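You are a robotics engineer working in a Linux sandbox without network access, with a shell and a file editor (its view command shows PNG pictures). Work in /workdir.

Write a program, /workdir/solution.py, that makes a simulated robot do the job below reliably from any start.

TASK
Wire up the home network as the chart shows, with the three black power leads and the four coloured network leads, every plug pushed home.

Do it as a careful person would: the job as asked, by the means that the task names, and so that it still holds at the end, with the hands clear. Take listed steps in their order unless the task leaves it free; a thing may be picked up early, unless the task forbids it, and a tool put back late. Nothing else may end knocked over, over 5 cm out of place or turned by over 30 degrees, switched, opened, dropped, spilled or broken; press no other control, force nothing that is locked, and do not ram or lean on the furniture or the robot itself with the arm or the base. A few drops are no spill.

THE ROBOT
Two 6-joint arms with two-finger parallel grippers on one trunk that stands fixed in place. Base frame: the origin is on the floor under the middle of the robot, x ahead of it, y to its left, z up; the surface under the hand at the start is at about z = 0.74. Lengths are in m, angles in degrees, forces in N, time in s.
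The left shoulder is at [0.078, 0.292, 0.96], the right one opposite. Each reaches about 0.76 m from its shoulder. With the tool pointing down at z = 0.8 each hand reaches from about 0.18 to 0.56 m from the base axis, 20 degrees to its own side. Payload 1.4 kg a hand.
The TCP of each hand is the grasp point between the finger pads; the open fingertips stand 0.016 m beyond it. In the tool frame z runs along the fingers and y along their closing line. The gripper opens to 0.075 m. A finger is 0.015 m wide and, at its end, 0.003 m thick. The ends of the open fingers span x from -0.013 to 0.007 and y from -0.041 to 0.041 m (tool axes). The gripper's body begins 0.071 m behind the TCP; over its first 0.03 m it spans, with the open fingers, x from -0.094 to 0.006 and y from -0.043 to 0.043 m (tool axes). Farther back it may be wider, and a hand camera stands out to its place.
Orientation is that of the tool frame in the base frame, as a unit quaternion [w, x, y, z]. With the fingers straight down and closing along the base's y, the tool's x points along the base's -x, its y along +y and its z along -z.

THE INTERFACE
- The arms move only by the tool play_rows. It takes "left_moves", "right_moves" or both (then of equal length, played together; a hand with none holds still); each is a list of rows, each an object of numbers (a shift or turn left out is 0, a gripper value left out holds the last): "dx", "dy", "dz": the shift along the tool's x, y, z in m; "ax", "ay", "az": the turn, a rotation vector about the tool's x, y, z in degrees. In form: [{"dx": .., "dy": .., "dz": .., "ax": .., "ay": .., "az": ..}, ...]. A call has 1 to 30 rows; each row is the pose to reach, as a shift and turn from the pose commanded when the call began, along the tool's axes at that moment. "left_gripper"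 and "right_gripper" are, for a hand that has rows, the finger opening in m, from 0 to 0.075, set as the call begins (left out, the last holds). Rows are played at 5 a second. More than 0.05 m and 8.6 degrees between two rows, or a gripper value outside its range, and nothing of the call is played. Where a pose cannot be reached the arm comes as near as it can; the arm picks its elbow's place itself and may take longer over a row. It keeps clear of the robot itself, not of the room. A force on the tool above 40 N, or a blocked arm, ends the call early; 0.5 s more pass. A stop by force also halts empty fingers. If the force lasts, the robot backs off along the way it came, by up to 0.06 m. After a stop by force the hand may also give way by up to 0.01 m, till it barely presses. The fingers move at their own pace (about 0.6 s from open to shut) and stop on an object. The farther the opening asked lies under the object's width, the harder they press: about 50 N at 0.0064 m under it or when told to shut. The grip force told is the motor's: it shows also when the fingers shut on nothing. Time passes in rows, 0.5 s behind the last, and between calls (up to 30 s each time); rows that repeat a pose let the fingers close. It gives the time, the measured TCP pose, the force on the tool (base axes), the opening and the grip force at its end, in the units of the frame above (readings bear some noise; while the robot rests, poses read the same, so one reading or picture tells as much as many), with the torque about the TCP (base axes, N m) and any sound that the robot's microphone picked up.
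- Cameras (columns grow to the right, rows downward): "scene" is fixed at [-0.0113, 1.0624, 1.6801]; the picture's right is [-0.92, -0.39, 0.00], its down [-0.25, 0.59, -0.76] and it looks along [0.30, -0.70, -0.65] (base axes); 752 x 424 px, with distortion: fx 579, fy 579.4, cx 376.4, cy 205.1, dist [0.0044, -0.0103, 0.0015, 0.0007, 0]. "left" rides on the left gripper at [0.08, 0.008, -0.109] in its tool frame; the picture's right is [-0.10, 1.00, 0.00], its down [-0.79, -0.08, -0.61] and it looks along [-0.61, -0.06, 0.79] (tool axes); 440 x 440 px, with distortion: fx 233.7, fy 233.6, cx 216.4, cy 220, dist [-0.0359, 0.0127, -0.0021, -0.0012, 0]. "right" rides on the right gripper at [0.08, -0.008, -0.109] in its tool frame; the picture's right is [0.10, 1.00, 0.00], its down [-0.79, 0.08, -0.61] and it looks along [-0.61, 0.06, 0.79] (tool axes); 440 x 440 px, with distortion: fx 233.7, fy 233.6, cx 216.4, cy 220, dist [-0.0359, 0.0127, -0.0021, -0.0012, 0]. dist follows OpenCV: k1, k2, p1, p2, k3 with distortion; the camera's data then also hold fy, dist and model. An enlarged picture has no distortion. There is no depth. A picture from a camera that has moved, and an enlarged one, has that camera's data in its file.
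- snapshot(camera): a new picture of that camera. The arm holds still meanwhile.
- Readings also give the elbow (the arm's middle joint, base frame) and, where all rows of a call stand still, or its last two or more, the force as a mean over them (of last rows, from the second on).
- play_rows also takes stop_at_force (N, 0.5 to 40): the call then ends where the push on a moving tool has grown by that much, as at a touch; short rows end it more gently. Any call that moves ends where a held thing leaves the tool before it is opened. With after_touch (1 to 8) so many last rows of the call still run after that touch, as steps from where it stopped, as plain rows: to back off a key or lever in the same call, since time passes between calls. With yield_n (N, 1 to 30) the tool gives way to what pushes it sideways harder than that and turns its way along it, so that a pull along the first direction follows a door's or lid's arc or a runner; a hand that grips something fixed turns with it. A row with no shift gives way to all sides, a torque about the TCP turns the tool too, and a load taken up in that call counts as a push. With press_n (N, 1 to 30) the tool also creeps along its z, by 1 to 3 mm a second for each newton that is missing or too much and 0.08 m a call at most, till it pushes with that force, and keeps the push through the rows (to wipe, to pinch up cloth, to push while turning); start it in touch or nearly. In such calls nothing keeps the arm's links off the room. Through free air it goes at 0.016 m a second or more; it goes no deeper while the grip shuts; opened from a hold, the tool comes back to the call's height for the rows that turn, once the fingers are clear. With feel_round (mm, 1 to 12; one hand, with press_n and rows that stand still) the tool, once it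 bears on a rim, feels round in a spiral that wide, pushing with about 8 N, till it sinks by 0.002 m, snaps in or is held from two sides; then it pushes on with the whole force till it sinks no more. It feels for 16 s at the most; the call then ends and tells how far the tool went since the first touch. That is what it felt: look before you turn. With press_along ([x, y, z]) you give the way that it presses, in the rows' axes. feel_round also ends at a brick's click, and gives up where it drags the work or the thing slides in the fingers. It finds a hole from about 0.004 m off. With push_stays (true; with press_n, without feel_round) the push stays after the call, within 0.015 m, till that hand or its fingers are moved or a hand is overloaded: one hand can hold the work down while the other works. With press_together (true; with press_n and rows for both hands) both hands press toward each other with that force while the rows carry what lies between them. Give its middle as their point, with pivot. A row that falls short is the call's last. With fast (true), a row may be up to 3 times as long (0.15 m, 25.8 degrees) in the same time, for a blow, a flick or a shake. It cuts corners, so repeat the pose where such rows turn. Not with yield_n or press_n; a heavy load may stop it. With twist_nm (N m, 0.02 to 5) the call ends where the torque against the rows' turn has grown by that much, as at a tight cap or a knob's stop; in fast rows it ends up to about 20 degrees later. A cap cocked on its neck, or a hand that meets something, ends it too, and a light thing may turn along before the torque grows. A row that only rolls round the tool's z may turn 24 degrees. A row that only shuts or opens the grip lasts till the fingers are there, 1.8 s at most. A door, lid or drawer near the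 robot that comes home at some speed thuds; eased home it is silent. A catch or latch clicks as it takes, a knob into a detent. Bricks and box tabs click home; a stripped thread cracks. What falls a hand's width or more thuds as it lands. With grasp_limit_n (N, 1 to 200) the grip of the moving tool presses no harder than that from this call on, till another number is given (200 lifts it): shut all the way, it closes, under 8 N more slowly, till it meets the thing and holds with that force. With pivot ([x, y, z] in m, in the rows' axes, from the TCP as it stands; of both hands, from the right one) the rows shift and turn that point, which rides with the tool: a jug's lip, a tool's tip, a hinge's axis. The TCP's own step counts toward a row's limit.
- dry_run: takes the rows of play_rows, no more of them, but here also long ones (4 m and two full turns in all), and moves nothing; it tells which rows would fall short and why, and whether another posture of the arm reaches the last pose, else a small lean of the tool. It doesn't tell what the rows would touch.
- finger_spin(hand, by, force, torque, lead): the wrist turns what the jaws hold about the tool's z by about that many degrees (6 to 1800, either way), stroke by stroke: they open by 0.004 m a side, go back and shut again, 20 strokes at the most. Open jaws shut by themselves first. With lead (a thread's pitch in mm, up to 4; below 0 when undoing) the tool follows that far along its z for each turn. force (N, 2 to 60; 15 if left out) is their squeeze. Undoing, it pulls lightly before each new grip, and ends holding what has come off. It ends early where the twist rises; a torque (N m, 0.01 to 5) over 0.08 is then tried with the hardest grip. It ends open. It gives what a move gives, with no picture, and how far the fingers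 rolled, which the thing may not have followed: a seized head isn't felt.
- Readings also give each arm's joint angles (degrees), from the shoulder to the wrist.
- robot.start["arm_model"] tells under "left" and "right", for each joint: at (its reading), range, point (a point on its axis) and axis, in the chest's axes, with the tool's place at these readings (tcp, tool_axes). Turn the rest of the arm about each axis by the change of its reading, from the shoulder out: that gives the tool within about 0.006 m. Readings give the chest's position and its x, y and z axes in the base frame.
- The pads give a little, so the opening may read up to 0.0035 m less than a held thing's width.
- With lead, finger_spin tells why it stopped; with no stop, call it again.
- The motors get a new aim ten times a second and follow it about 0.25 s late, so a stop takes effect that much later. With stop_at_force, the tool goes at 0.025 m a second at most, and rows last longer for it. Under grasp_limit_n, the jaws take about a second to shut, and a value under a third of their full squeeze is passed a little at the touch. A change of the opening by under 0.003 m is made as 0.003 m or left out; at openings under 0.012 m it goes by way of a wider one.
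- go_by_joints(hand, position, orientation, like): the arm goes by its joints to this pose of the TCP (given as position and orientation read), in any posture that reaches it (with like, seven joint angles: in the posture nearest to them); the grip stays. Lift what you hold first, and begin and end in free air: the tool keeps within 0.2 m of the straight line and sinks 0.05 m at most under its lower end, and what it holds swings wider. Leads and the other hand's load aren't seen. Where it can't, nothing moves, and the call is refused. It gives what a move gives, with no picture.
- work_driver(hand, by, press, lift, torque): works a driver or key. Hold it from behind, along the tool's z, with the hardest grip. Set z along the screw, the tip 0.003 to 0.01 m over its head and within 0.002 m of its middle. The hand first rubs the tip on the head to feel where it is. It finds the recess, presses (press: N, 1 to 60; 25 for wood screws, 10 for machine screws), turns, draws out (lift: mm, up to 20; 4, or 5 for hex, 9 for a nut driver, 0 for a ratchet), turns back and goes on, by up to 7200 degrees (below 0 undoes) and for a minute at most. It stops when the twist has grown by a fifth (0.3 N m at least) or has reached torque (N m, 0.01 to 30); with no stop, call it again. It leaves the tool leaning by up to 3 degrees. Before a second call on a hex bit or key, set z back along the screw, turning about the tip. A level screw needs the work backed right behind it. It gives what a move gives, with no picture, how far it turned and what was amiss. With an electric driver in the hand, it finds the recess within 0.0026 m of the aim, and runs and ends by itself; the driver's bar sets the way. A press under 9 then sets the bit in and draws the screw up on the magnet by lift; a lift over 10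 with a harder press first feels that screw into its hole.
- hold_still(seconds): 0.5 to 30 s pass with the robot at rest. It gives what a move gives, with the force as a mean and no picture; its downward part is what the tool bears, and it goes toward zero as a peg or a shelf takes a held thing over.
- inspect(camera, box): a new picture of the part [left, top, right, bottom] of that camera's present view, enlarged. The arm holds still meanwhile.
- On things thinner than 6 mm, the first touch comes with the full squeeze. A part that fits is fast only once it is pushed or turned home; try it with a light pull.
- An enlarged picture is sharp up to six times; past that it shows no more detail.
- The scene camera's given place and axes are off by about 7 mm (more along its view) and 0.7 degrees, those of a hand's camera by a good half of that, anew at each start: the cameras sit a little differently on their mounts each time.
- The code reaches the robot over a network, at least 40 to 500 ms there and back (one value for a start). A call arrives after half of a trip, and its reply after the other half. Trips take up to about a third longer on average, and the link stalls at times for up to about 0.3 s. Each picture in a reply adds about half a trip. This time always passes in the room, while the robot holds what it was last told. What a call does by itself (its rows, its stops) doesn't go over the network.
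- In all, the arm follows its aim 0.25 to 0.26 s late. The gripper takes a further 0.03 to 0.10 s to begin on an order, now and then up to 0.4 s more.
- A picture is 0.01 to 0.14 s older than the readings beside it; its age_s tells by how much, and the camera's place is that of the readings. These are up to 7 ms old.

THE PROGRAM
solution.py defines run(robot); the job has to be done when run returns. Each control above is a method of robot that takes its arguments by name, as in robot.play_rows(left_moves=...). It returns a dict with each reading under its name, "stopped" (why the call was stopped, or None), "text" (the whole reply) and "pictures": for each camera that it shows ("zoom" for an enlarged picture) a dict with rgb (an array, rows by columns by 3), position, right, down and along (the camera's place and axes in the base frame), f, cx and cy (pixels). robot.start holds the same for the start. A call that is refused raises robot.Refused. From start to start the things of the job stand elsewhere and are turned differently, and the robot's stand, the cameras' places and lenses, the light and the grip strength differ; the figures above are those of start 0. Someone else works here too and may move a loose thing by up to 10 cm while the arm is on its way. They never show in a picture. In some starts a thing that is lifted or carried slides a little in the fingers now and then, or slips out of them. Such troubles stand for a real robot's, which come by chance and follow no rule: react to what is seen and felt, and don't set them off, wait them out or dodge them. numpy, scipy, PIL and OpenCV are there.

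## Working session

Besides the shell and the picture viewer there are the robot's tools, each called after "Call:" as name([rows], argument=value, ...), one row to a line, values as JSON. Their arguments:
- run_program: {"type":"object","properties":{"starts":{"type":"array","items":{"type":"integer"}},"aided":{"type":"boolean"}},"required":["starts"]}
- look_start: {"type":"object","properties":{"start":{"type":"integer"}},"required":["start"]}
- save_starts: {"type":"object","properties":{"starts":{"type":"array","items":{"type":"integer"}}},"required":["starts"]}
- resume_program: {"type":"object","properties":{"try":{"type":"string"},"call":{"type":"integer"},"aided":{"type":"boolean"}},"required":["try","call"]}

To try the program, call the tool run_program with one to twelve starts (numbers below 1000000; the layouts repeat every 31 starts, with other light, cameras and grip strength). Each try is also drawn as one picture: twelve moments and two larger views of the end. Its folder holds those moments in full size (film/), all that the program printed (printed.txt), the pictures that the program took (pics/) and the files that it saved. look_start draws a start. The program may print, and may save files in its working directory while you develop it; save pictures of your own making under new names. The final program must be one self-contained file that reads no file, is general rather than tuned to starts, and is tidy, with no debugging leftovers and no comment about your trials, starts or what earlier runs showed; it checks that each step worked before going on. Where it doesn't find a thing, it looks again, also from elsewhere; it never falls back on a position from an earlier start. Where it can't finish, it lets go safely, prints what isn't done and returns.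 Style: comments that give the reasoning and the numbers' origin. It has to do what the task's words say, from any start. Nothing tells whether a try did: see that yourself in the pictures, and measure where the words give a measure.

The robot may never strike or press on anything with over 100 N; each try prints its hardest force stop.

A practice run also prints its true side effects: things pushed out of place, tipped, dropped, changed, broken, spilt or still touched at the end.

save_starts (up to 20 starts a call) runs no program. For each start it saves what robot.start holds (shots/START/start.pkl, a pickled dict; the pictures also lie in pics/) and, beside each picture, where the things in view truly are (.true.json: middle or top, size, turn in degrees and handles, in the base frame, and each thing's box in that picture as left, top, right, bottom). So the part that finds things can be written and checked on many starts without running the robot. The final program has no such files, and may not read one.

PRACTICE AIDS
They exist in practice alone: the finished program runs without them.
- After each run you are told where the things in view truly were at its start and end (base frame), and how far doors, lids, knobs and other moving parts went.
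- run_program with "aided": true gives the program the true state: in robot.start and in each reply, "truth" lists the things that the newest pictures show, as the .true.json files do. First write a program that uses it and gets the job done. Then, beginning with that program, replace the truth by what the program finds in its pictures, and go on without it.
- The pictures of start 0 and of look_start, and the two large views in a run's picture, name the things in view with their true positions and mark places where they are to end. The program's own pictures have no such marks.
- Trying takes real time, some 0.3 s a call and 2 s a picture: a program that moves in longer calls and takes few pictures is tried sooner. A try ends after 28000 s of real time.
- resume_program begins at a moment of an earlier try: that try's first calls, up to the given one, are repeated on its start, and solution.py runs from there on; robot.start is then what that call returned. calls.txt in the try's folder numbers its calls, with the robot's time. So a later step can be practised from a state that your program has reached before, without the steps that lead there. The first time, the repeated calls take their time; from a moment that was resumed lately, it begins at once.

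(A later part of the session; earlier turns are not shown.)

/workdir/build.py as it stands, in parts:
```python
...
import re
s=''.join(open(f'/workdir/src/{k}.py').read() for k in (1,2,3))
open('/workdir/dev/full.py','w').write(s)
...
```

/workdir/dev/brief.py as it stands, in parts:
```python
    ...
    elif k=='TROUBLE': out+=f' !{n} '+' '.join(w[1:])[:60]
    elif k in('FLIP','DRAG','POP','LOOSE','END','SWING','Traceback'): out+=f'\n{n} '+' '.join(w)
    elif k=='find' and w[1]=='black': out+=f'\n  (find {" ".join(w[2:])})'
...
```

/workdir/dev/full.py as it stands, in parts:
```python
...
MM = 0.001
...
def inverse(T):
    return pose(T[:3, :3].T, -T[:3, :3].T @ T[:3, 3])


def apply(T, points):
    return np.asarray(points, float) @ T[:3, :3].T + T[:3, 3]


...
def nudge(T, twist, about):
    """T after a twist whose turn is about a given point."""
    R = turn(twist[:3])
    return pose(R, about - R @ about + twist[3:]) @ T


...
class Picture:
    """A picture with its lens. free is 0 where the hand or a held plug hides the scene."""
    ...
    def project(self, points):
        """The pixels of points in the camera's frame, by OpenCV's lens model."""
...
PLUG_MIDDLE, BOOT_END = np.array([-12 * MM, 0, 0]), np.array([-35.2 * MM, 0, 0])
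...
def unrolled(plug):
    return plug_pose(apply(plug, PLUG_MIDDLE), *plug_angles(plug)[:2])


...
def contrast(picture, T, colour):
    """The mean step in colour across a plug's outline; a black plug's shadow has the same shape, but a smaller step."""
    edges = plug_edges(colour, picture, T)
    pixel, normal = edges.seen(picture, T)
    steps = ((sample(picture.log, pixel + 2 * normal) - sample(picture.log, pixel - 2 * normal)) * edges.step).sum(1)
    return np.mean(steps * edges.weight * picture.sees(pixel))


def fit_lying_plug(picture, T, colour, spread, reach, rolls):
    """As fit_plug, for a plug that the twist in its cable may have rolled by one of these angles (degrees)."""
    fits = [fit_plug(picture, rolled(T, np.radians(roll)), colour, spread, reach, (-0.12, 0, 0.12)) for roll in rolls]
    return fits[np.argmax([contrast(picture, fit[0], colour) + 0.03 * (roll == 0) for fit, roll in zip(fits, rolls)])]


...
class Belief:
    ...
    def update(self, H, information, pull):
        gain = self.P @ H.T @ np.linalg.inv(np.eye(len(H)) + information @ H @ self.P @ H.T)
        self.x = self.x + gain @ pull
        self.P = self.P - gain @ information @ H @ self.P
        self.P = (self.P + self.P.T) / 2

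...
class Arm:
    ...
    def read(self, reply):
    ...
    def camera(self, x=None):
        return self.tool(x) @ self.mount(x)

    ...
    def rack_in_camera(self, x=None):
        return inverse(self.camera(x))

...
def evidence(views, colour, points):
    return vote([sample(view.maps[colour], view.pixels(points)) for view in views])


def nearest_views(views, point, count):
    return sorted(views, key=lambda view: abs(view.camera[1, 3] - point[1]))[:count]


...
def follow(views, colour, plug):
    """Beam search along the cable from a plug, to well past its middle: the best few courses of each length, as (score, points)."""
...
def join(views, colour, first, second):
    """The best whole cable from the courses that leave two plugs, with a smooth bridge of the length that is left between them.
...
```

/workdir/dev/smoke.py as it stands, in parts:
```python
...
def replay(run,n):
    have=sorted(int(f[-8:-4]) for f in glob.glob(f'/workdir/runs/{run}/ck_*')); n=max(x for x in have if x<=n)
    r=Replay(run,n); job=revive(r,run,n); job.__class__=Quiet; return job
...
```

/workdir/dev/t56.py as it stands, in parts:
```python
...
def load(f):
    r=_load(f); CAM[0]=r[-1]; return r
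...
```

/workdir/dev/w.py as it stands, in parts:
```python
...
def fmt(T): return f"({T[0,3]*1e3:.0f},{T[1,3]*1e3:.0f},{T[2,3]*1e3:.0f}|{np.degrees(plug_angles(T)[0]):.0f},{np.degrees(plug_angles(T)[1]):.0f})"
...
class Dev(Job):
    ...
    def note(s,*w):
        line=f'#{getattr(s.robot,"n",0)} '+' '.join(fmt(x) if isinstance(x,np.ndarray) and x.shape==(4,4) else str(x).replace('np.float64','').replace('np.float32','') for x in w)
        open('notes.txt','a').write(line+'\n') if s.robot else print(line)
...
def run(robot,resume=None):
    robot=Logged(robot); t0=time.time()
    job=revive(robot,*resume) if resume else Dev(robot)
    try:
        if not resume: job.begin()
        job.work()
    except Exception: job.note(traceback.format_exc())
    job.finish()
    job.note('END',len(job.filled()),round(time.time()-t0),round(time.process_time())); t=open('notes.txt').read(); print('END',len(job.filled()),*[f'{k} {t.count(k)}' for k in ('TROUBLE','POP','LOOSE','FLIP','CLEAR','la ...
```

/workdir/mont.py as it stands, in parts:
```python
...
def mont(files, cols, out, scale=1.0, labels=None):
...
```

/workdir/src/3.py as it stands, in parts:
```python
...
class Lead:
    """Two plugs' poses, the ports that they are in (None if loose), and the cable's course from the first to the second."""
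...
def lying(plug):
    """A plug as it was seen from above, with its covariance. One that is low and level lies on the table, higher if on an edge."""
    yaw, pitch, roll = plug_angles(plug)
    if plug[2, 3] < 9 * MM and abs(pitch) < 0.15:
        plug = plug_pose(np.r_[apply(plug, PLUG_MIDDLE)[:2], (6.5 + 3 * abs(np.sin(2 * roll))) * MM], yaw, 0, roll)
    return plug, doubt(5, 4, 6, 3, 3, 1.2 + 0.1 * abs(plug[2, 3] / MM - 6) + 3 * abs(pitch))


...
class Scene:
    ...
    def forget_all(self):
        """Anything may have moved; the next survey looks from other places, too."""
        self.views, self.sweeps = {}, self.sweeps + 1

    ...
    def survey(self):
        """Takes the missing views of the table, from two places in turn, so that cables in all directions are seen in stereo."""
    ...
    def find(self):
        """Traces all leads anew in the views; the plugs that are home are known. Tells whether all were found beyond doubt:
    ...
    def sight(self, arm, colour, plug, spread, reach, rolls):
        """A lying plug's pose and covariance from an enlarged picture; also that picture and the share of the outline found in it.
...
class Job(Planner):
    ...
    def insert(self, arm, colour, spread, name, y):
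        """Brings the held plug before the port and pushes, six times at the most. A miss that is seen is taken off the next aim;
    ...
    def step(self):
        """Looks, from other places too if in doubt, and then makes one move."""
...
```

View /workdir/tmp/a.png

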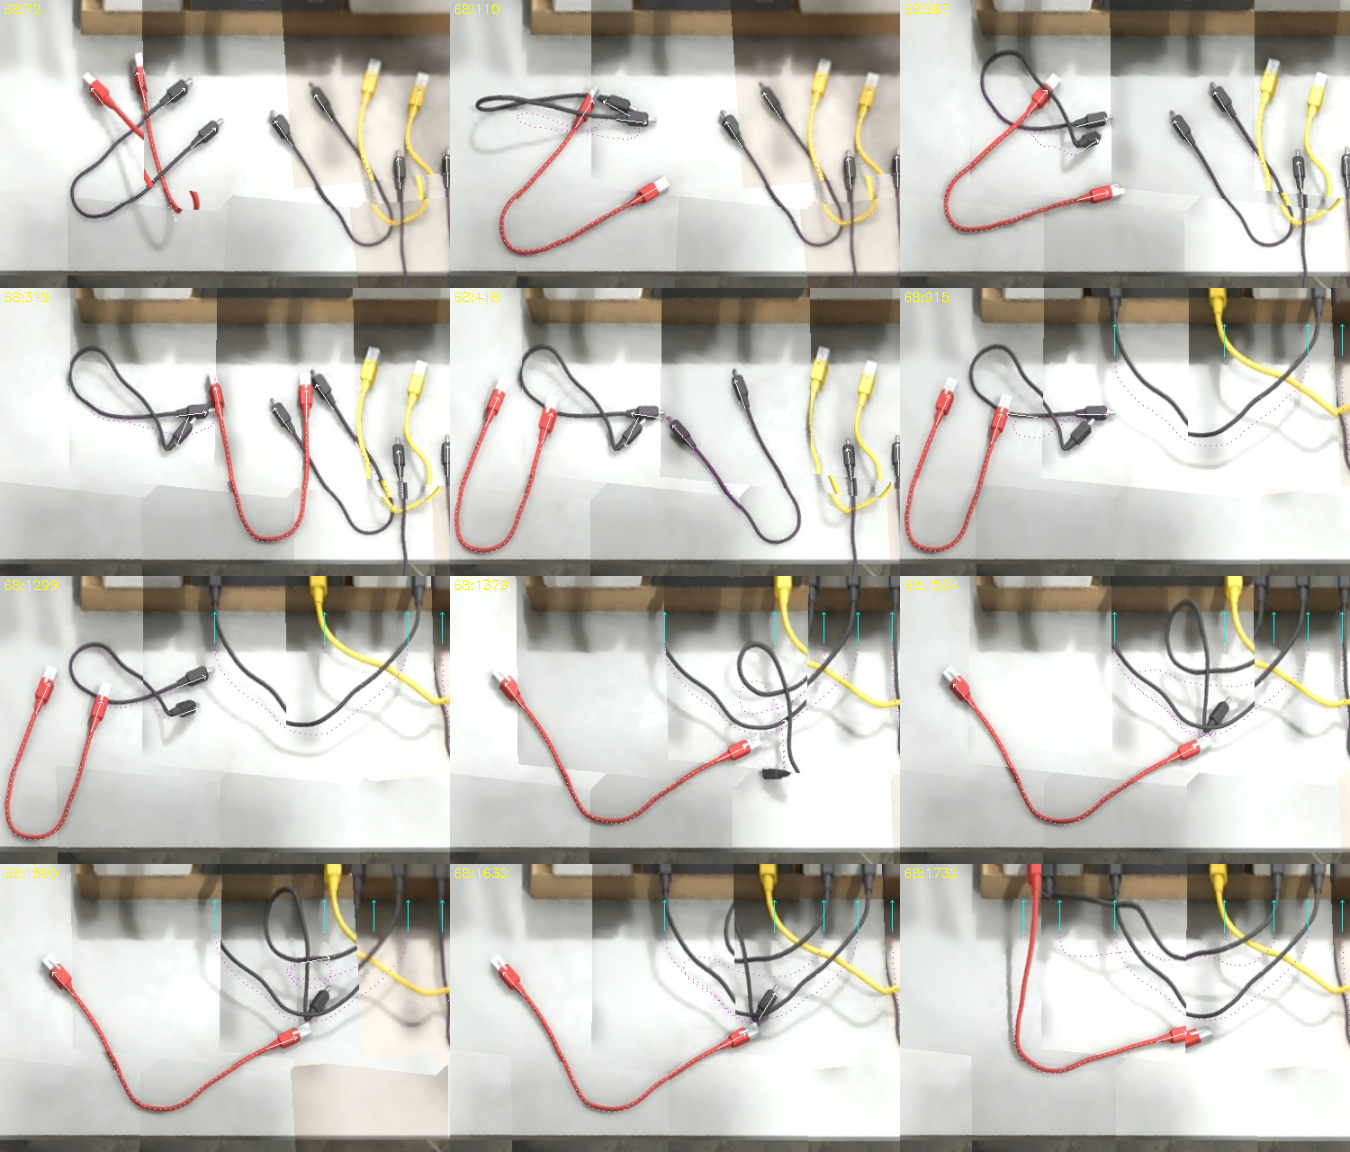

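```bash
cd /workdir; cat dev/t36.py; cat mont.py; ls runs/038_start68/pics | sed -n 1,400p | awk -F_ '$1>=135 && $1<=260' | tr '\n' ' '; cd dev; python t36.py 038_start68 0 137 220 left | cut -c1-200
```

```text
import sys
from d import *
from h import load
run,ck,a,b=sys.argv[1],int(sys.argv[2]),int(sys.argv[3]),int(sys.argv[4])
L=load('/workdir/runs/'+run,False); side=sys.argv[5]
for n in range(a,b):
    name,kw,r=L[n]
    if name=='play_rows':
        row=kw[side+'_moves'][-1]
        print(n,len(kw[side+'_moves']),np.round([row[k]*1e3 for k in('dx','dy','dz')],1),np.round([row[k] for k in('ax','ay','az')],1),np.round(np.array(r[side+'_position'])*1e3,1),r[side+'_force'],np.round(Rotation.from_quat(np.roll(r[side+'_orientation'],-1)).as_euler('ZYX',degrees=True),1),r.get("heard") or "",(r["stopped"] or "")[:40],r[side+"_finger_gap"])
    else: print(n,name,[p['file'] for p in r['pictures'].values()])
print(r[side+'_joint angles'] if side+'_joint angles' in r else '')
import sys, cv2, numpy as np
def mont(files, cols, out, scale=1.0, labels=None):
    ims=[cv2.imread(f) if isinstance(f,str) else f for f in files]
    ims=[cv2.resize(i,None,fx=scale,fy=scale,interpolation=cv2.INTER_AREA if scale<1 else cv2.INTER_CUBIC) for i in ims]
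    h=max(i.shape[0] for i in ims); w=max(i.shape[1] for i in ims)
    rows=(len(ims)+cols-1)//cols
    M=np.zeros((rows*h,cols*w,3),np.uint8)
    for k,i in enumerate(ims):
        r,c=divmod(k,cols); M[r*h:r*h+i.shape[0],c*w:c*w+i.shape[1]]=i
        lab=labels[k] if labels else (files[k][-24:] if isinstance(files[k],str) else str(k))
        cv2.putText(M,str(lab),(c*w+3,r*h+13),0,0.42,(0,255,255),1)
    cv2.imwrite(out,M)
if __name__=='__main__':
    mont(sys.argv[4:],int(sys.argv[1]),sys.argv[3],float(sys.argv[2]))
137 inspect ['164_zoom.png']
138 8 [-68.9  -0.8  37.2] [  0.6 -31.8   0.3] [493.9 250.5 801.6] [-2.7, 0.3, 1.0] [-177.6   38.6 -177.7]   0.0108
139 snapshot ['166_left.png']
140 inspect ['167_zoom.png']
141 2 [-20.5   0.7  12.5] [-0.4 -1.1  0.4] [511.2 248.4 799.5] [-4.7, -0.8, -0.5] [-178.6   38.  -178.3]   0.0108
142 snapshot ['170_left.png']
143 inspect ['171_zoom.png']
144 2 [-6.9  2.3  1.5] [-0.3 -1.1 -0.2] [514.2 249.7 801.5] [-2.4, -1.7, 1.8] [-178.3   38.2 -178. ]   0.0108
145 2 [-5.1  1.4  1.1] [-0.4 -1.  -0.1] [516.2 250.1 802.5] [-3.5, -2.1, 1.1] [-178.1   38.1 -177.9]   0.0108
146 2 [-3.8  1.2  0.8] [-0.4 -1.   0. ] [517.  251.  802.1] [-2.8, -2.9, 0.8] [-178.    38.6 -177.9]   0.0108
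147 2 [-3.5  0.6  0.4] [-0.4 -0.7  0. ] [517.6 250.3 802.9] [-3.5, -1.5, 0.3] [-178.2   38.8 -178. ]   0.0108
148 2 [-2.9  1.   0.5] [-0.3 -0.6 -0.1] [518.7 250.5 803.7] [-7.1, -2.5, -0.8] [-178.3   39.  -178.2]   0.0108
149 2 [-2.1  0.9  0.5] [-0.3 -0.5 -0.1] [519.3 250.8 803.5] [-6.4, -2.7, -0.1] [-178.2   39.4 -178.2]   0.0108
150 2 [-1.9  0.7  0.2] [-0.3 -0.3 -0.1] [519.6 250.7 804.3] [-9.4, -0.7, 0.6] [-178.4   39.1 -178.4]   0.0108
151 2 [-1.5  0.8  0.5] [-0.1 -0.4 -0.1] [519.4 251.5 803.8] [-3.3, -2.4, 0.1] [-178.3   39.2 -178.5]   0.0108
152 3 [-9.1  0.5  5.5] [-0.1 -0.6 -0.1] [522.5 251.6 803.1] [-12.9, -4.1, 2.1] [-178.3   37.8 -178.4]   0.0108
153 3 [-13.9  -0.6   1.5] [ 0.1 -2.9 -0.2] [525.2 251.  804.6] [-13.0, -2.9, 2.1] [-178.1   38.4 -178.1]   0.0108
154 3 [-15.6  -0.6   3. ] [ 0.1 -2.9 -0.2] [527.4 251.  805.9] [-17.5, -2.5, 0.8] [-178.1   38.5 -178.1]   0.0108
155 snapshot ['184_left.png']
156 inspect ['185_zoom.png']
157 4 [ 40.4   1.5 -17.9] [-0.1  5.8  0.5] [519.8 252.1 805.6] [0.1, -3.5, -1.7] [-178.    40.9 -178.1]   0.0108
158 2 [ 0.8  2.6 -1.8] [-0.3  1.1  0. ] [519.7 255.1 808. ] [-5.3, -2.2, -2.6] [-177.8   40.7 -178.6]   0.0108
159 snapshot ['188_left.png']
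160 inspect ['189_zoom.png']
161 2 [-1.3  0.6  1.5] [0.1 0.4 0.2] [520.1 255.7 808.5] [-6.0, -1.7, -1.7] [-177.6   40.3 -178.5]   0.0108
162 2 [-1.1  0.2  1.5] [0.1 0.2 0.2] [520.7 256.3 808.1] [-7.7, -2.9, -0.1] [-178.2   39.6 -178.7]   0.0108
163 2 [-1.  -0.2  1.1] [ 0.1 -0.3 -0. ] [521.  255.8 807.6] [-5.4, -3.7, 0.6] [-178.3   39.5 -178.9]   0.0108
164 2 [-1.   0.1  0.7] [ 0.1 -0.3 -0.1] [521.5 255.9 807.3] [-8.0, -2.9, 1.1] [-178.1   39.5 -178.5]   0.0108
165 2 [-0.9 -0.   0.4] [-0.1 -0.3  0. ] [521.6 255.8 806.6] [-6.8, -2.6, 1.3] [-178.1   39.5 -178.5]   0.0108
166 2 [-1.1  0.   0. ] [-0.1 -0.3  0. ] [521.8 255.7 807. ] [-6.0, -3.7, 1.0] [-178.1   39.5 -178.5]   0.0108
167 2 [-0.9  0.1  0.2] [-0.1 -0.3  0. ] [521.9 255.8 806.3] [-3.4, -3.8, 0.4] [-178.2   39.9 -178.5]   0.0108
168 2 [-1.1  0.  -0.2] [-0.1 -0.1 -0.1] [522.3 255.7 806.9] [-7.0, -3.4, -0.1] [-178.2   40.1 -178.5]   0.0108
169 3 [-7.2  0.1  5. ] [-0.2  0.1 -0.1] [524.4 255.  806.2] [-11.9, -2.9, 2.6] [-178.3   38.5 -178.5]   0.0108
170 3 [-13.8  -0.6   1.5] [ 0.1 -2.9 -0.2] [526.1 255.  807.5] [-14.5, -2.2, 1.0] [-178.3   38.7 -178.5]   0.0108
171 3 [-15.5  -0.6   3. ] [ 0.  -2.9 -0.2] [528.6 254.8 807.9] [-17.0, -2.9, 1.4] [-178.5   38.5 -178.7]   0.0108
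172 snapshot ['202_left.png']
173 inspect ['203_zoom.png']
174 3 [-15.1  -0.5   2.7] [ 0.  -2.9 -0.2] [530.6 255.4 809.2] [-19.8, -3.3, 1.2] [-178.3   38.6 -178.5]   0.0108
175 3 [-15.   -0.6   2.8] [ 0.1 -2.9 -0.3] [532.8 254.7 810. ] [-20.6, -2.6, 0.2] [-178.5   38.8 -178.6]   0.0108
176 4 [ 67.9   2.9 -29.7] [-0.2 11.6  0.9] [521.  257.6 808.3] [-0.7, -1.3, -2.0] [-178.2   41.1 -179.4]   0.0108
177 3 [ 32.2  -2.1 -25.5] [ 0.9  1.1 -0.1] [496.  259.3 816.1] [1.4, 0.4, -2.1] [-177.7   44.6 -179.9]   0.0108
178 6 [ 41.1  -5.2 -59.6] [ 1.1 36.2  0.5] [426.8 252.8 831.8] [-2.7, -1.1, -0.5] [-178.8    9.4 -179.3]   0.0108
179 inspect ['209_zoom.png']
180 8 [-65.6  -0.6  37.4] [  0.9 -32.    0.4] [496.8 251.1 804.6] [-3.1, 1.3, 1.2] [-177.8   40.7 -178. ]   0.0108
181 snapshot ['211_left.png']
182 inspect ['212_zoom.png']
183 2 [-15.8   3.1  12.5] [-0.  -0.7  0.7] [517.7 254.8 805.7] [-2.2, 0.2, 0.4] [-178.5   42.1 -178.5]   0.0108
184 snapshot ['215_left.png']
185 inspect ['216_zoom.png']
186 2 [-1.4 -0.3  1.4] [0.2 0.3 0.1] [518.  255.3 804.1] [-2.3, -0.9, 0.8] [-179.    41.2 -178.9]   0.0108
187 2 [-2.1 -0.7  0.4] [ 0.2 -0.2 -0.1] [518.8 255.2 803.7] [-3.0, -0.1, 0.4] [-178.9   40.8 -178.6]   0.0108
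188 2 [-1.9 -0.7 -0.1] [ 0.  -0.4 -0.1] [518.7 255.3 804. ] [0.4, -0.9, 0.7] [-178.8   40.8 -178.5]   0.0108
189 2 [-1.8 -0.7  0.1] [-0.  -0.4 -0.1] [519.  254.6 804.7] [0.7, -0.5, 0.4] [-178.9   40.7 -178.4]   0.0108
190 2 [-1.4 -0.3  0.3] [-0.1 -0.5 -0.1] [518.9 253.1 804.4] [-2.0, 0.7, 0.5] [-179.1   40.8 -178.6]   0.0108
191 2 [-1.6  0.6  0.2] [-0.1 -0.4 -0.2] [519.  253.8 804.6] [-0.4, -0.3, 0.3] [-178.7   41.  -178.5]   0.0108
192 2 [-1.5  0.1  0.3] [ 0.1 -0.3 -0. ] [519.4 254.4 804.8] [-3.1, 0.0, 0.1] [-178.6   40.9 -178.3]   0.0108
193 2 [-1.2 -0.2  0.2] [-0.1 -0.3  0. ] [519.6 254.8 804.4] [-3.5, -0.2, 0.0] [-178.5   41.2 -178.2]   0.0108
194 3 [-8.1 -0.7  5.1] [-0.1 -0.3  0.2] [522.  254.1 802.5] [-8.6, 1.2, 2.8] [-178.8   39.9 -178.7]   0.0108
195 3 [-13.8  -0.4   1.5] [ 0.  -2.9 -0.2] [523.  254.8 804. ] [-8.3, 0.5, 1.0] [-178.8   40.1 -178.8]   0.0108
196 3 [-15.4  -0.4   3.1] [ 0.  -2.9 -0.2] [524.9 255.9 805.1] [-10.3, 0.8, 2.0] [-179.    39.8 -179.1]   0.0108
197 snapshot ['228_left.png']
198 inspect ['229_zoom.png']
199 4 [ 39.8   0.8 -18.3] [-0.   5.7  0.4] [518.  253.9 808.6] [3.3, -0.5, -1.6] [-178.8   42.7 -178.6]   0.0108
200 2 [ 1.6 -3.3  0.4] [ 0.1  1.2 -0.2] [517.9 251.3 809. ] [-1.2, 1.0, 0.7] [-178.9   42.1 -178.3]   0.0108
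201 snapshot ['233_left.png']
202 inspect ['234_zoom.png']
203 2 [-0.7 -1.6  2.2] [ 0.   0.4 -0. ] [518.9 250.5 807.3] [-5.1, 2.6, 0.6] [-178.8   41.5 -178.8]   0.0108
204 2 [-1.1 -1.1  0.6] [ 0.3 -0.1  0. ] [519.8 249.9 807.2] [-5.0, 0.8, 1.4] [-178.7   41.2 -178.5]   0.0108
205 2 [-0.7 -0.7  0.2] [ 0.2 -0.2  0.1] [519.  248.9 807.1] [-4.5, 1.1, 0.8] [-178.9   41.  -178.7]   0.0108
206 2 [-1.2 -0.1  0.5] [ 0.2 -0.4 -0. ] [519.7 249.5 806.4] [-2.1, 0.5, 0.7] [-178.9   41.3 -178.6]   0.0108
207 2 [-1.1 -0.5 -0.1] [ 0.2 -0.1  0. ] [519.5 248.6 806.8] [-4.8, 1.1, 1.9] [-178.9   41.2 -178.5]   0.0108
208 2 [-1.1  0.1  0.2] [ 0.1 -0.2 -0. ] [519.7 248.7 806.9] [-2.9, 0.6, 1.7] [-178.9   41.2 -178.5]   0.0108
209 2 [-0.9  0.   0.1] [ 0.1 -0.2 -0. ] [520.6 249.9 807.5] [-4.1, 0.0, 0.1] [-178.7   41.3 -178.5]   0.0108
210 2 [-0.2 -0.7  0.1] [ 0.2 -0.1  0.1] [520.  249.1 806.7] [-1.7, 0.9, 1.7] [-178.8   41.2 -178.2]   0.0108
211 3 [-7.5 -0.2  5.1] [-0.1 -0.3  0. ] [522.3 249.  805.7] [-9.2, 1.3, 3.3] [-179.1   40.  -178.4]   0.0108
212 3 [-13.7  -0.3   1.5] [ 0.  -2.9 -0.2] [524.  250.3 806.4] [-10.1, 1.5, 3.2] [-178.8   40.2 -178.3]   0.0108
213 3 [-15.4  -0.3   3.1] [ 0.  -2.9 -0.2] [526.3 251.1 807. ] [-15.5, 0.6, 3.3] [-178.7   40.1 -178.6]   0.0108
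214 snapshot ['247_left.png']
215 inspect ['248_zoom.png']
216 3 [-14.8  -0.3   2.8] [-0.  -2.8 -0.2] [528.7 251.2 807.2] [-17.7, 1.0, 3.5] [-178.9   39.9 -178.9]   0.0108
217 3 [-14.8  -0.4   2.9] [ 0.  -2.9 -0.2] [530.2 252.3 808.1] [-16.4, 1.1, 4.1] [-178.8   40.  -178.9]   0.0108
218 4 [ 66.8   1.9 -30.1] [-0.  11.4  0.8] [518.4 246.6 808.4] [2.5, 0.1, -2.2] [-178.9   42.7 -177.7]   0.0108
219 3 [ 30.4   1.2 -26.3] [-0.6  1.2 -0.1] [482.2 245.6 809.2] [2.9, -0.5, -0.7] [-178.6   42.5 -177.4]   0.0108
[8.1, 23.5, 0.0, 127.8, -13.6, 93.8, 7.0]
```

```bash
cd /workdir; rm -f tmp/a.png; P=runs/038_start68/pics; python mont.py 3 0.6 tmp/a.png runs/038_start68/plug_0137.jpg $P/167_zoom.png $P/171_zoom.png $P/185_zoom.png $P/203_zoom.png $P/229_zoom.png $P/248_zoom.png $P/170_left.png $P/202_left.png
```

```text
(no output)
```

View /workdir/tmp/a.png

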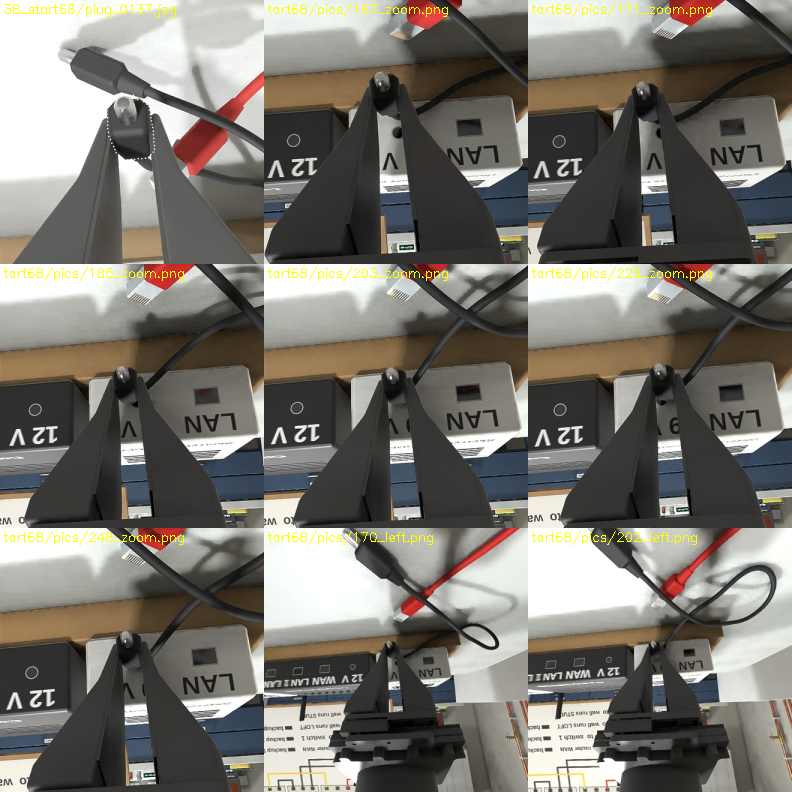

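```bash
cd /workdir/dev; cat > t60.py <<'EOF'
import d as D, w as W, glob, pickle, sys, re, numpy as np
from w import *
def conv(p):
    if isinstance(p,Picture): return p
    q=Picture.__new__(Picture); q.__dict__.update(p.__dict__); return q
def endwise(T): return nudge(T,np.r_[T[:3,2]*np.pi,0,0,0],apply(T,PLUG_MIDDLE))
out=[]
for run in sorted(glob.glob('/workdir/runs/03[0278]*'))[int(sys.argv[1])::2]:
    for f in sorted(glob.glob(run+'/lying_*')):
        a=pickle.load(open(f,'rb')); p,T,c,sp,reach=conv(a[0]),*a[1:5]
        if abs(reach-0.009)>1e-6: continue
        rolls=[0,-23,23,45]+[-45,90]*(c!='black')
        A=fit_lying_plug(p,T,c,sp,reach,rolls); B=fit_lying_plug(p,endwise(T),c,sp,reach,rolls)
        out.append((f[14:],c,A[2],B[2],contrast(p,A[0],c),contrast(p,B[0],c)))
pickle.dump(out,open(f'/tmp/rev{sys.argv[1]}.pkl','wb'))
EOF
time (OMP_NUM_THREADS=1 python t60.py 0 & OMP_NUM_THREADS=1 python t60.py 1; wait)
python - <<'EOF'
import pickle,numpy as np
o=pickle.load(open('/tmp/rev0.pkl','rb'))+pickle.load(open('/tmp/rev1.pkl','rb')); print(len(o))
for x in sorted(o,key=lambda x:x[2]-x[3])[:28]: print(x[0],x[1],np.round(x[2:],2))
b=np.array([x[2:] for x in o if x[1]=='black']); print(np.percentile(b,[5,25,50,75],axis=0).round(2))
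EOF
```

```text
790
038_start68/lying_0119.pkl black [0.68 0.94 0.47 0.68]
038_start68/lying_1232.pkl black [0.25 0.32 0.15 0.16]
038_start68/lying_1421.pkl black [0.23 0.3  0.2  0.23]
038_start68/lying_1383.pkl black [0.35 0.36 0.3  0.24]
030_start1/lying_0216.pkl black [0.58 0.58 0.46 0.39]
038_start68/lying_1528.pkl black [0.24 0.24 0.25 0.24]
038_start68/lying_1475.pkl black [0.36 0.35 0.27 0.26]
032_start40/lying_0244.pkl blue [0.23 0.2  0.14 0.15]
032_start40/lying_0211.pkl blue [0.22 0.19 0.14 0.15]
032_start50/lying_0742.pkl black [0.64 0.59 0.54 0.4 ]
030_start2/lying_0140.pkl black [0.76 0.69 0.58 0.32]
032_start50/lying_0985.pkl black [0.67 0.61 0.51 0.35]
030_start11/lying_0429.pkl black [0.7  0.64 0.56 0.38]
032_start54/lying_0981.pkl yellow [0.73 0.66 0.7  0.42]
030_start3/lying_0177.pkl black [0.74 0.66 0.6  0.45]
030_start2/lying_0248.pkl black [0.69 0.6  0.44 0.33]
038_start68/lying_1074.pkl black [0.35 0.25 0.13 0.13]
030_start14/lying_0457.pkl black [0.71 0.61 0.52 0.43]
038_start68/lying_1156.pkl black [0.33 0.23 0.13 0.17]
030_start10/lying_0237.pkl black [0.65 0.54 0.5  0.42]
037_start75/lying_0645.pkl black [0.71 0.6  0.58 0.4 ]
030_start4/lying_0351.pkl black [0.74 0.62 0.5  0.43]
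037_start74/lying_0723.pkl black [0.58 0.46 0.51 0.37]
032_start51/lying_0849.pkl black [0.76 0.63 0.5  0.39]
037_start64/lying_0466.pkl black [0.79 0.66 0.58 0.25]
038_start68/lying_1033.pkl black [0.35 0.23 0.13 0.18]
030_start4/lying_0396.pkl black [0.73 0.61 0.56 0.44]
038_start86/lying_0660.pkl black [0.75 0.62 0.57 0.4 ]
[[0.58 0.4  0.35 0.24]
 [0.77 0.52 0.54 0.34]
 [0.91 0.62 0.63 0.42]
 [0.97 0.65 0.76 0.48]]
real	6m44.722s
user	11m29.950s
sys	1m9.472s
```

```bash
cd /workdir/dev; cat > t61.py <<'EOF'
from smoke import *
for n in (915,952,994,1033,1074,1156,1192,1262,1475,1528,1595,322,374):
    job=replay('038_start68',n); job.note=lambda *a:None
    if not job.find():
        job.forget_all(); job.survey(); job.find()
    views=list(job.views.values())
    for l in job.leads:
        if not all(l.ports) and (l.colour=='black' or n<400):
            e=evidence(views,l.colour,l.course)
            print(n,l.colour,fmt(l.plugs[0]),fmt(l.plugs[1]),''.join(str(int(np.clip((v+1)*5,0,9))) for v in e))
EOF
python t61.py
```

```text
915 black (-100,220,6|-89,-0) (-99,332,7|83,3) 999999999999999999999999998788888887888989999998899999999999999999999999999988899999988889999999999999999
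952 black (-100,220,6|-88,0) (-135,256,6|154,-3) 999999999999999999999989887655788888888888788999999999999999999999999999999999999888876545554248999999999
994 black (-100,220,7|-88,1) (-98,333,6|82,1) 999999999999999999999999998899988887766789989999999999999999999999999999999878999999999999999999999999999
1033 black (-101,222,6|-88,-1) (-99,332,6|83,1) 999999999999999999999999988888888887899999999999999999999999999999998877777789999999999999999999999999999
1074 black (-99,220,6|-86,-0) (-99,332,7|81,-0) 999999999999999999999999998998888889867688999999999999999999999999999899999988999999999999999999999999999
1156 black (-99,219,7|-87,-1) (-98,332,6|81,-1) 999999999999999999999999999888888888887789889999999999999999999999999999999999999999999999999999999999999
1192 black (-72,224,6|-68,-1) (-98,296,8|112,2) 999999999999999999999999999988776767555776787777899999999999999999999999999999999954410016999999999999999
1262 black (-70,221,6|-69,0) (-97,332,6|87,-4) 999999999999999999999999999998888876656776656667888889999999999999999999999999999999999999999989999999999
1475 black (0,35,45|0,-0) (-118,78,28|-3,-4) 554556666666788972899999999999999999999999999999999999999987777789999876666799888899999999877566898999999
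1528 black (0,35,45|0,-0) (-123,73,32|-68,11) 557454455555788873479899999999999999999999999999994000000000000002599999999999999999999999999999999999999
1595 black (0,35,45|0,-0) (-64,84,7|-80,-8) 554233456677777672479999999999999999999999999989999999999988888777677778999999999999999999999999999989999
322 red (-70,211,6|11,-0) (-73,110,8|0,0) 999999999999999999999999999998889899999999999999999999999999999999999999999999999999999999999999999999999
322 yellow (-46,37,6|-15,-0) (-59,-16,6|-16,-0) 989999988999999999889988999999999999999998888888888888867899999999999998887888888999999999998999988777789
322 green (-98,-325,6|-47,0) (-133,-358,6|-44,0) 999999999999999999999999999999999998999999999999999999999999999899999998999999999999999999999999999999999
322 blue (-52,-197,6|12,0) (-44,-252,6|11,1) 999999999999999999999999999999996213898999999999989999999999999999999999999999994125999999999999999999999
322 black (-135,-47,8|1,0) (-140,8,6|5,-3) 999999999999999999999899999899955555555555555555555555555555555555555555555588888888888888887337889999999
322 black (-93,146,6|34,0) (-67,99,7|34,3) 999999987776438899999999998888888888888888888888888888888888665565577777655447777889899999999999999999999
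322 black (-98,221,9|-83,3) (-135,254,6|158,-2) 999999999999999999999999988887776679999999999999999999999998899999999999999999998999999988899997899999999
374 red (-99,338,6|-19,-0) (-80,397,6|-23,0) 999999999999999999988888888888888888888888888888888888888888888888888888888888888999999999999999999999999
374 yellow (-47,38,6|-15,0) (-60,-16,6|-17,-0) 988888999999999999999999999999999998988888888888888888876788899999999989888888888899999999998898988877888
374 green (-98,-325,6|-47,0) (-133,-358,6|-44,0) 999999999999999999999999999999999998999999999999999999999999999899999998999999999999999999999999999999999
374 blue (-52,-197,6|12,0) (-44,-252,6|11,1) 999999999999999999999999999999996213898999999999989999999999999999999999999999994125999999999999999999999
374 black (-132,-48,6|-1,0) (-139,9,6|7,-1) 999998989999999999999999999999885555555555555555555555555555555555555555555588888888888888886368888999999
374 black (-65,99,6|27,0) (-112,203,7|42,1) 999999999999999999999999999989988888888888888888888888888888888999999989889999999999999999999999999999999
374 black (-136,257,6|154,-4) (-100,252,6|86,1) 999999999741789999888898999899999999999999999999999999888889988878788999999999999999999999999999999996168
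```

```bash
cd /workdir/dev; cat > t62.py <<'EOF'
from smoke import *
sys.path.insert(0,'/workdir'); from mont import mont
run,n=sys.argv[1],int(sys.argv[2]); y0=float(sys.argv[3]); colour=sys.argv[4]
job=replay(run,n); job.note=lambda *a:None
if not job.find():
    job.forget_all(); job.survey(); job.find()
views=nearest_views(list(job.views.values()),[0,y0,0],6); ims=[]
for v in views:
    p=v.picture; im=cv2.resize((255*(p.rgb/255)**0.7).astype(np.uint8)[...,::-1],None,fx=3,fy=3,interpolation=cv2.INTER_CUBIC)
    for l in job.leads:
        if l.colour==colour and not all(l.ports):
            for q,z in zip(p.project(apply(inverse(v.camera),l.course[::2]))*3+1,l.course[::2,2]): cv2.circle(im,tuple(map(int,q)),1,(255,0,255),-1)
            for T in l.plugs:
                a,b=(p.project(apply(inverse(v.camera)@T,[[0,0,0],[-0.035,0,0]]))*3+1).astype(int); cv2.arrowedLine(im,tuple(b),tuple(a),(0,255,0),1)
    c=np.clip(p.project(apply(inverse(v.camera),[-0.1,y0,0.01]))*3,220,1100).astype(int); ims.append(im[c[1]-220:c[1]+220,c[0]-220:c[0]+220][::-1,::-1].copy())
mont(ims,3,'/workdir/tmp/a.png')
for l in job.leads:
    if l.colour==colour and not all(l.ports): print(np.round(l.course[::6]*1e3).astype(int).tolist())
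EOF
rm -f ../tmp/a.png; python t62.py 038_start68 915 0.29 black
```

```text
[[-100, 255, 6], [-101, 273, 4], [-101, 291, 2], [-102, 309, 3], [-108, 322, 14], [-117, 323, 28], [-124, 312, 40], [-126, 295, 40], [-119, 282, 31], [-111, 271, 20], [-103, 258, 10], [-95, 244, 2], [-92, 227, 3], [-100, 225, 16], [-106, 241, 21], [-107, 258, 16], [-105, 274, 8], [-103, 291, 5]]
```

View /workdir/tmp/a.png

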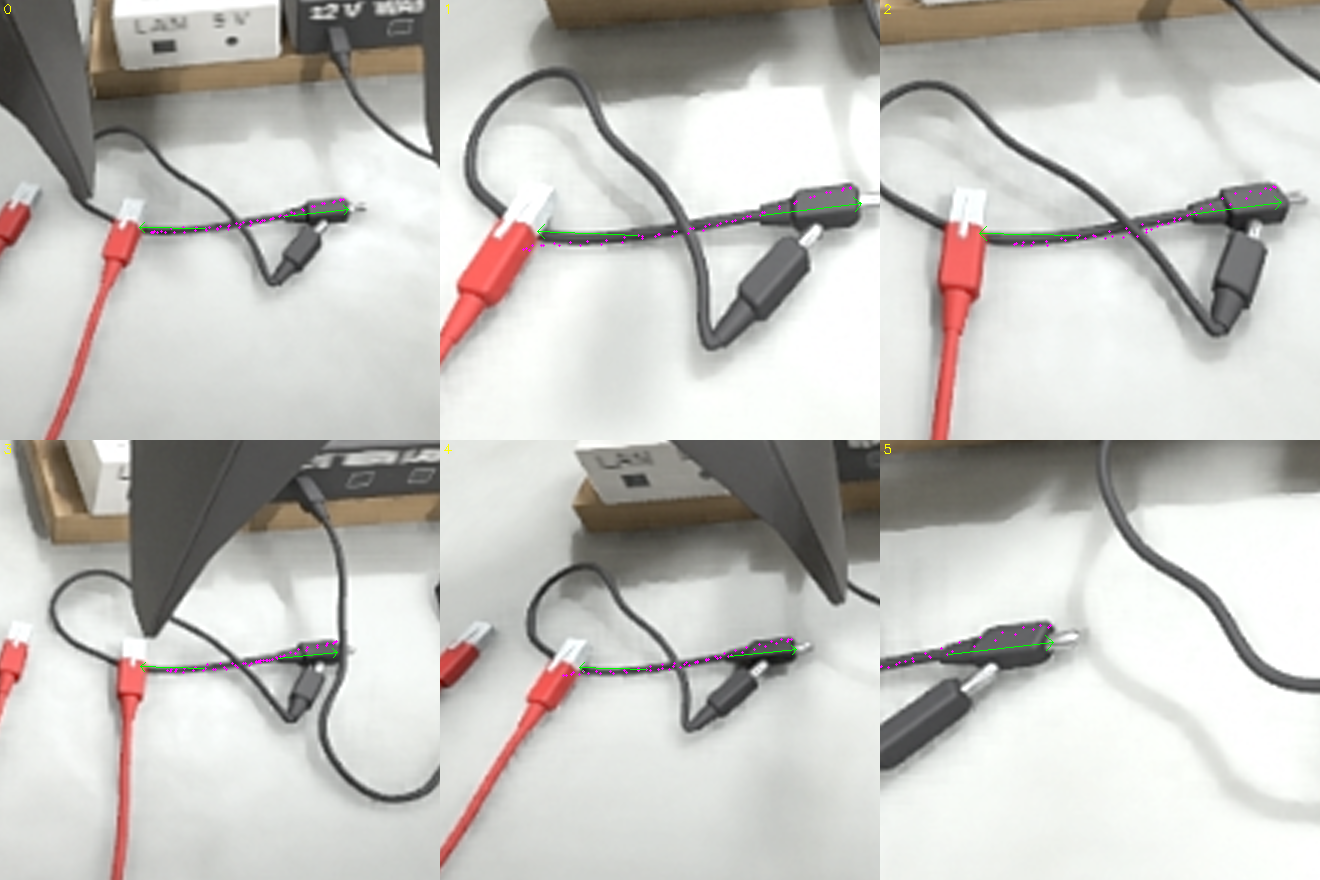

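```bash
cd /workdir; cat > dev/ed.py <<'EOF'
def sub(a,b):
    hits=[f for f in (f'/workdir/src/{k}.py' for k in (1,2,3)) if a in open(f).read()]
    assert len(hits)==1,(hits,a); s=open(hits[0]).read(); assert s.count(a)==1,(s.count(a),a); open(hits[0],'w').write(s.replace(a,b))
EOF
cat > /tmp/e.py <<'EOF'
from ed import sub
sub('''def doubt(roll,''','''def endwise(plug):
    """The plug turned end for end where it lies."""
    return nudge(plug, np.r_[np.pi * plug[:3, 2], 0, 0, 0], apply(plug, PLUG_MIDDLE))


def doubt(roll,''')
sub('''    def find(self):
''','''    def retrace(self, lead):
        """Traces a lead's cable anew between its plugs as they are."""
        views = list(self.views.values())
        course = join(views, lead.colour, *(follow(views, lead.colour, plug) for plug in lead.plugs))[1]
        if course is not None:
            lead.course = course

    def find(self):
''')
sub('''                course = join(views, colour, *(follow(views, colour, plug) for plug in lead.plugs))[1]
                leads.append(Lead(colour, lead.plugs, lead.ports, lead.course if course is None else course))
''','''                self.retrace(lead)
                leads.append(lead)
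''')
sub('''        plug, spread = lying(unrolled(lead.plugs[end]))
        x, y, _ = apply(plug, PLUG_MIDDLE)
''','''        traced, spread = lying(unrolled(lead.plugs[end]))
        x, y, _ = apply(traced, PLUG_MIDDLE)
''')
sub('''        rolls = [0, -23, 23, 45] + [-45, 90] * keyed
        plug, _, picture, share = self.sight(arm, lead.colour, plug, spread + doubt(0, 7, 0, 1, 1, 0), 9 * MM, rolls)
''','''        latitude = spread + doubt(0, 7, 0, 1, 1, 0), 9 * MM, [0, -23, 23, 45] + [-45, 90] * keyed
        plug, _, picture, share = self.sight(arm, lead.colour, traced, *latitude)
        if share < 0.8:
            # Where a cable passes over a plug's nose, the tracing may have taken that end for the boot.
            fitted, _, other = fit_lying_plug(picture, arm.rack_in_camera() @ endwise(traced), lead.colour, *latitude)
            if other > max(share + 0.12, 0.7):
                plug, share = arm.camera() @ fitted, other
                self.note("ENDWISE", plug)  #DEV
                lead.plugs[end] = plug
                self.retrace(lead)
''')
EOF
cd dev; PYTHONPATH=. python /tmp/e.py; python ../build.py; sed -i "s/'FLIP','DRAG',/'FLIP','DRAG','ENDWISE','REGRIP',/" brief.py; sed -i "s/'TROUBLE','POP',/'TROUBLE','ENDWISE','REGRIP','POP',/" w.py
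cat > t63.py <<'EOF'
from smoke import *
job=replay(sys.argv[1],int(sys.argv[2]))
try: job.step()
except AssertionError as e: print(e)
EOF
python t63.py 038_start68 115 2>&1 | head -12 | cut -c1-200; rm -f ../tmp/a.png; grep -n "ENDWISE" ../src/3.py
```

```text
2081 lines; too long: []
unused ['run']
#116 FLIP red ['black']
#119 ENDWISE (-81,251,7|-110,2)
#119 PLAN black modem 9V left 1.69 (-81,251,7|-110,2) other (-96,232,7|-97,0)
#119 shift 0.25 left [-66. 321.  18.] 0.12 [-150.  222.   18.]
  diff 120 [-4.9 69.4 44.2] [ 31.8  26.7 157.3] 19 13
  diff 120 left_gripper 0.018 0.04
  diff 123 [-32.1  -3.4 -46.6] [1.4 5.7 1.7] 3 3
  diff 123 left_gripper 0.0399 0.022
(124, 'snapshot', 'play_rows')
342:                self.note("ENDWISE", plug)  #DEV
```

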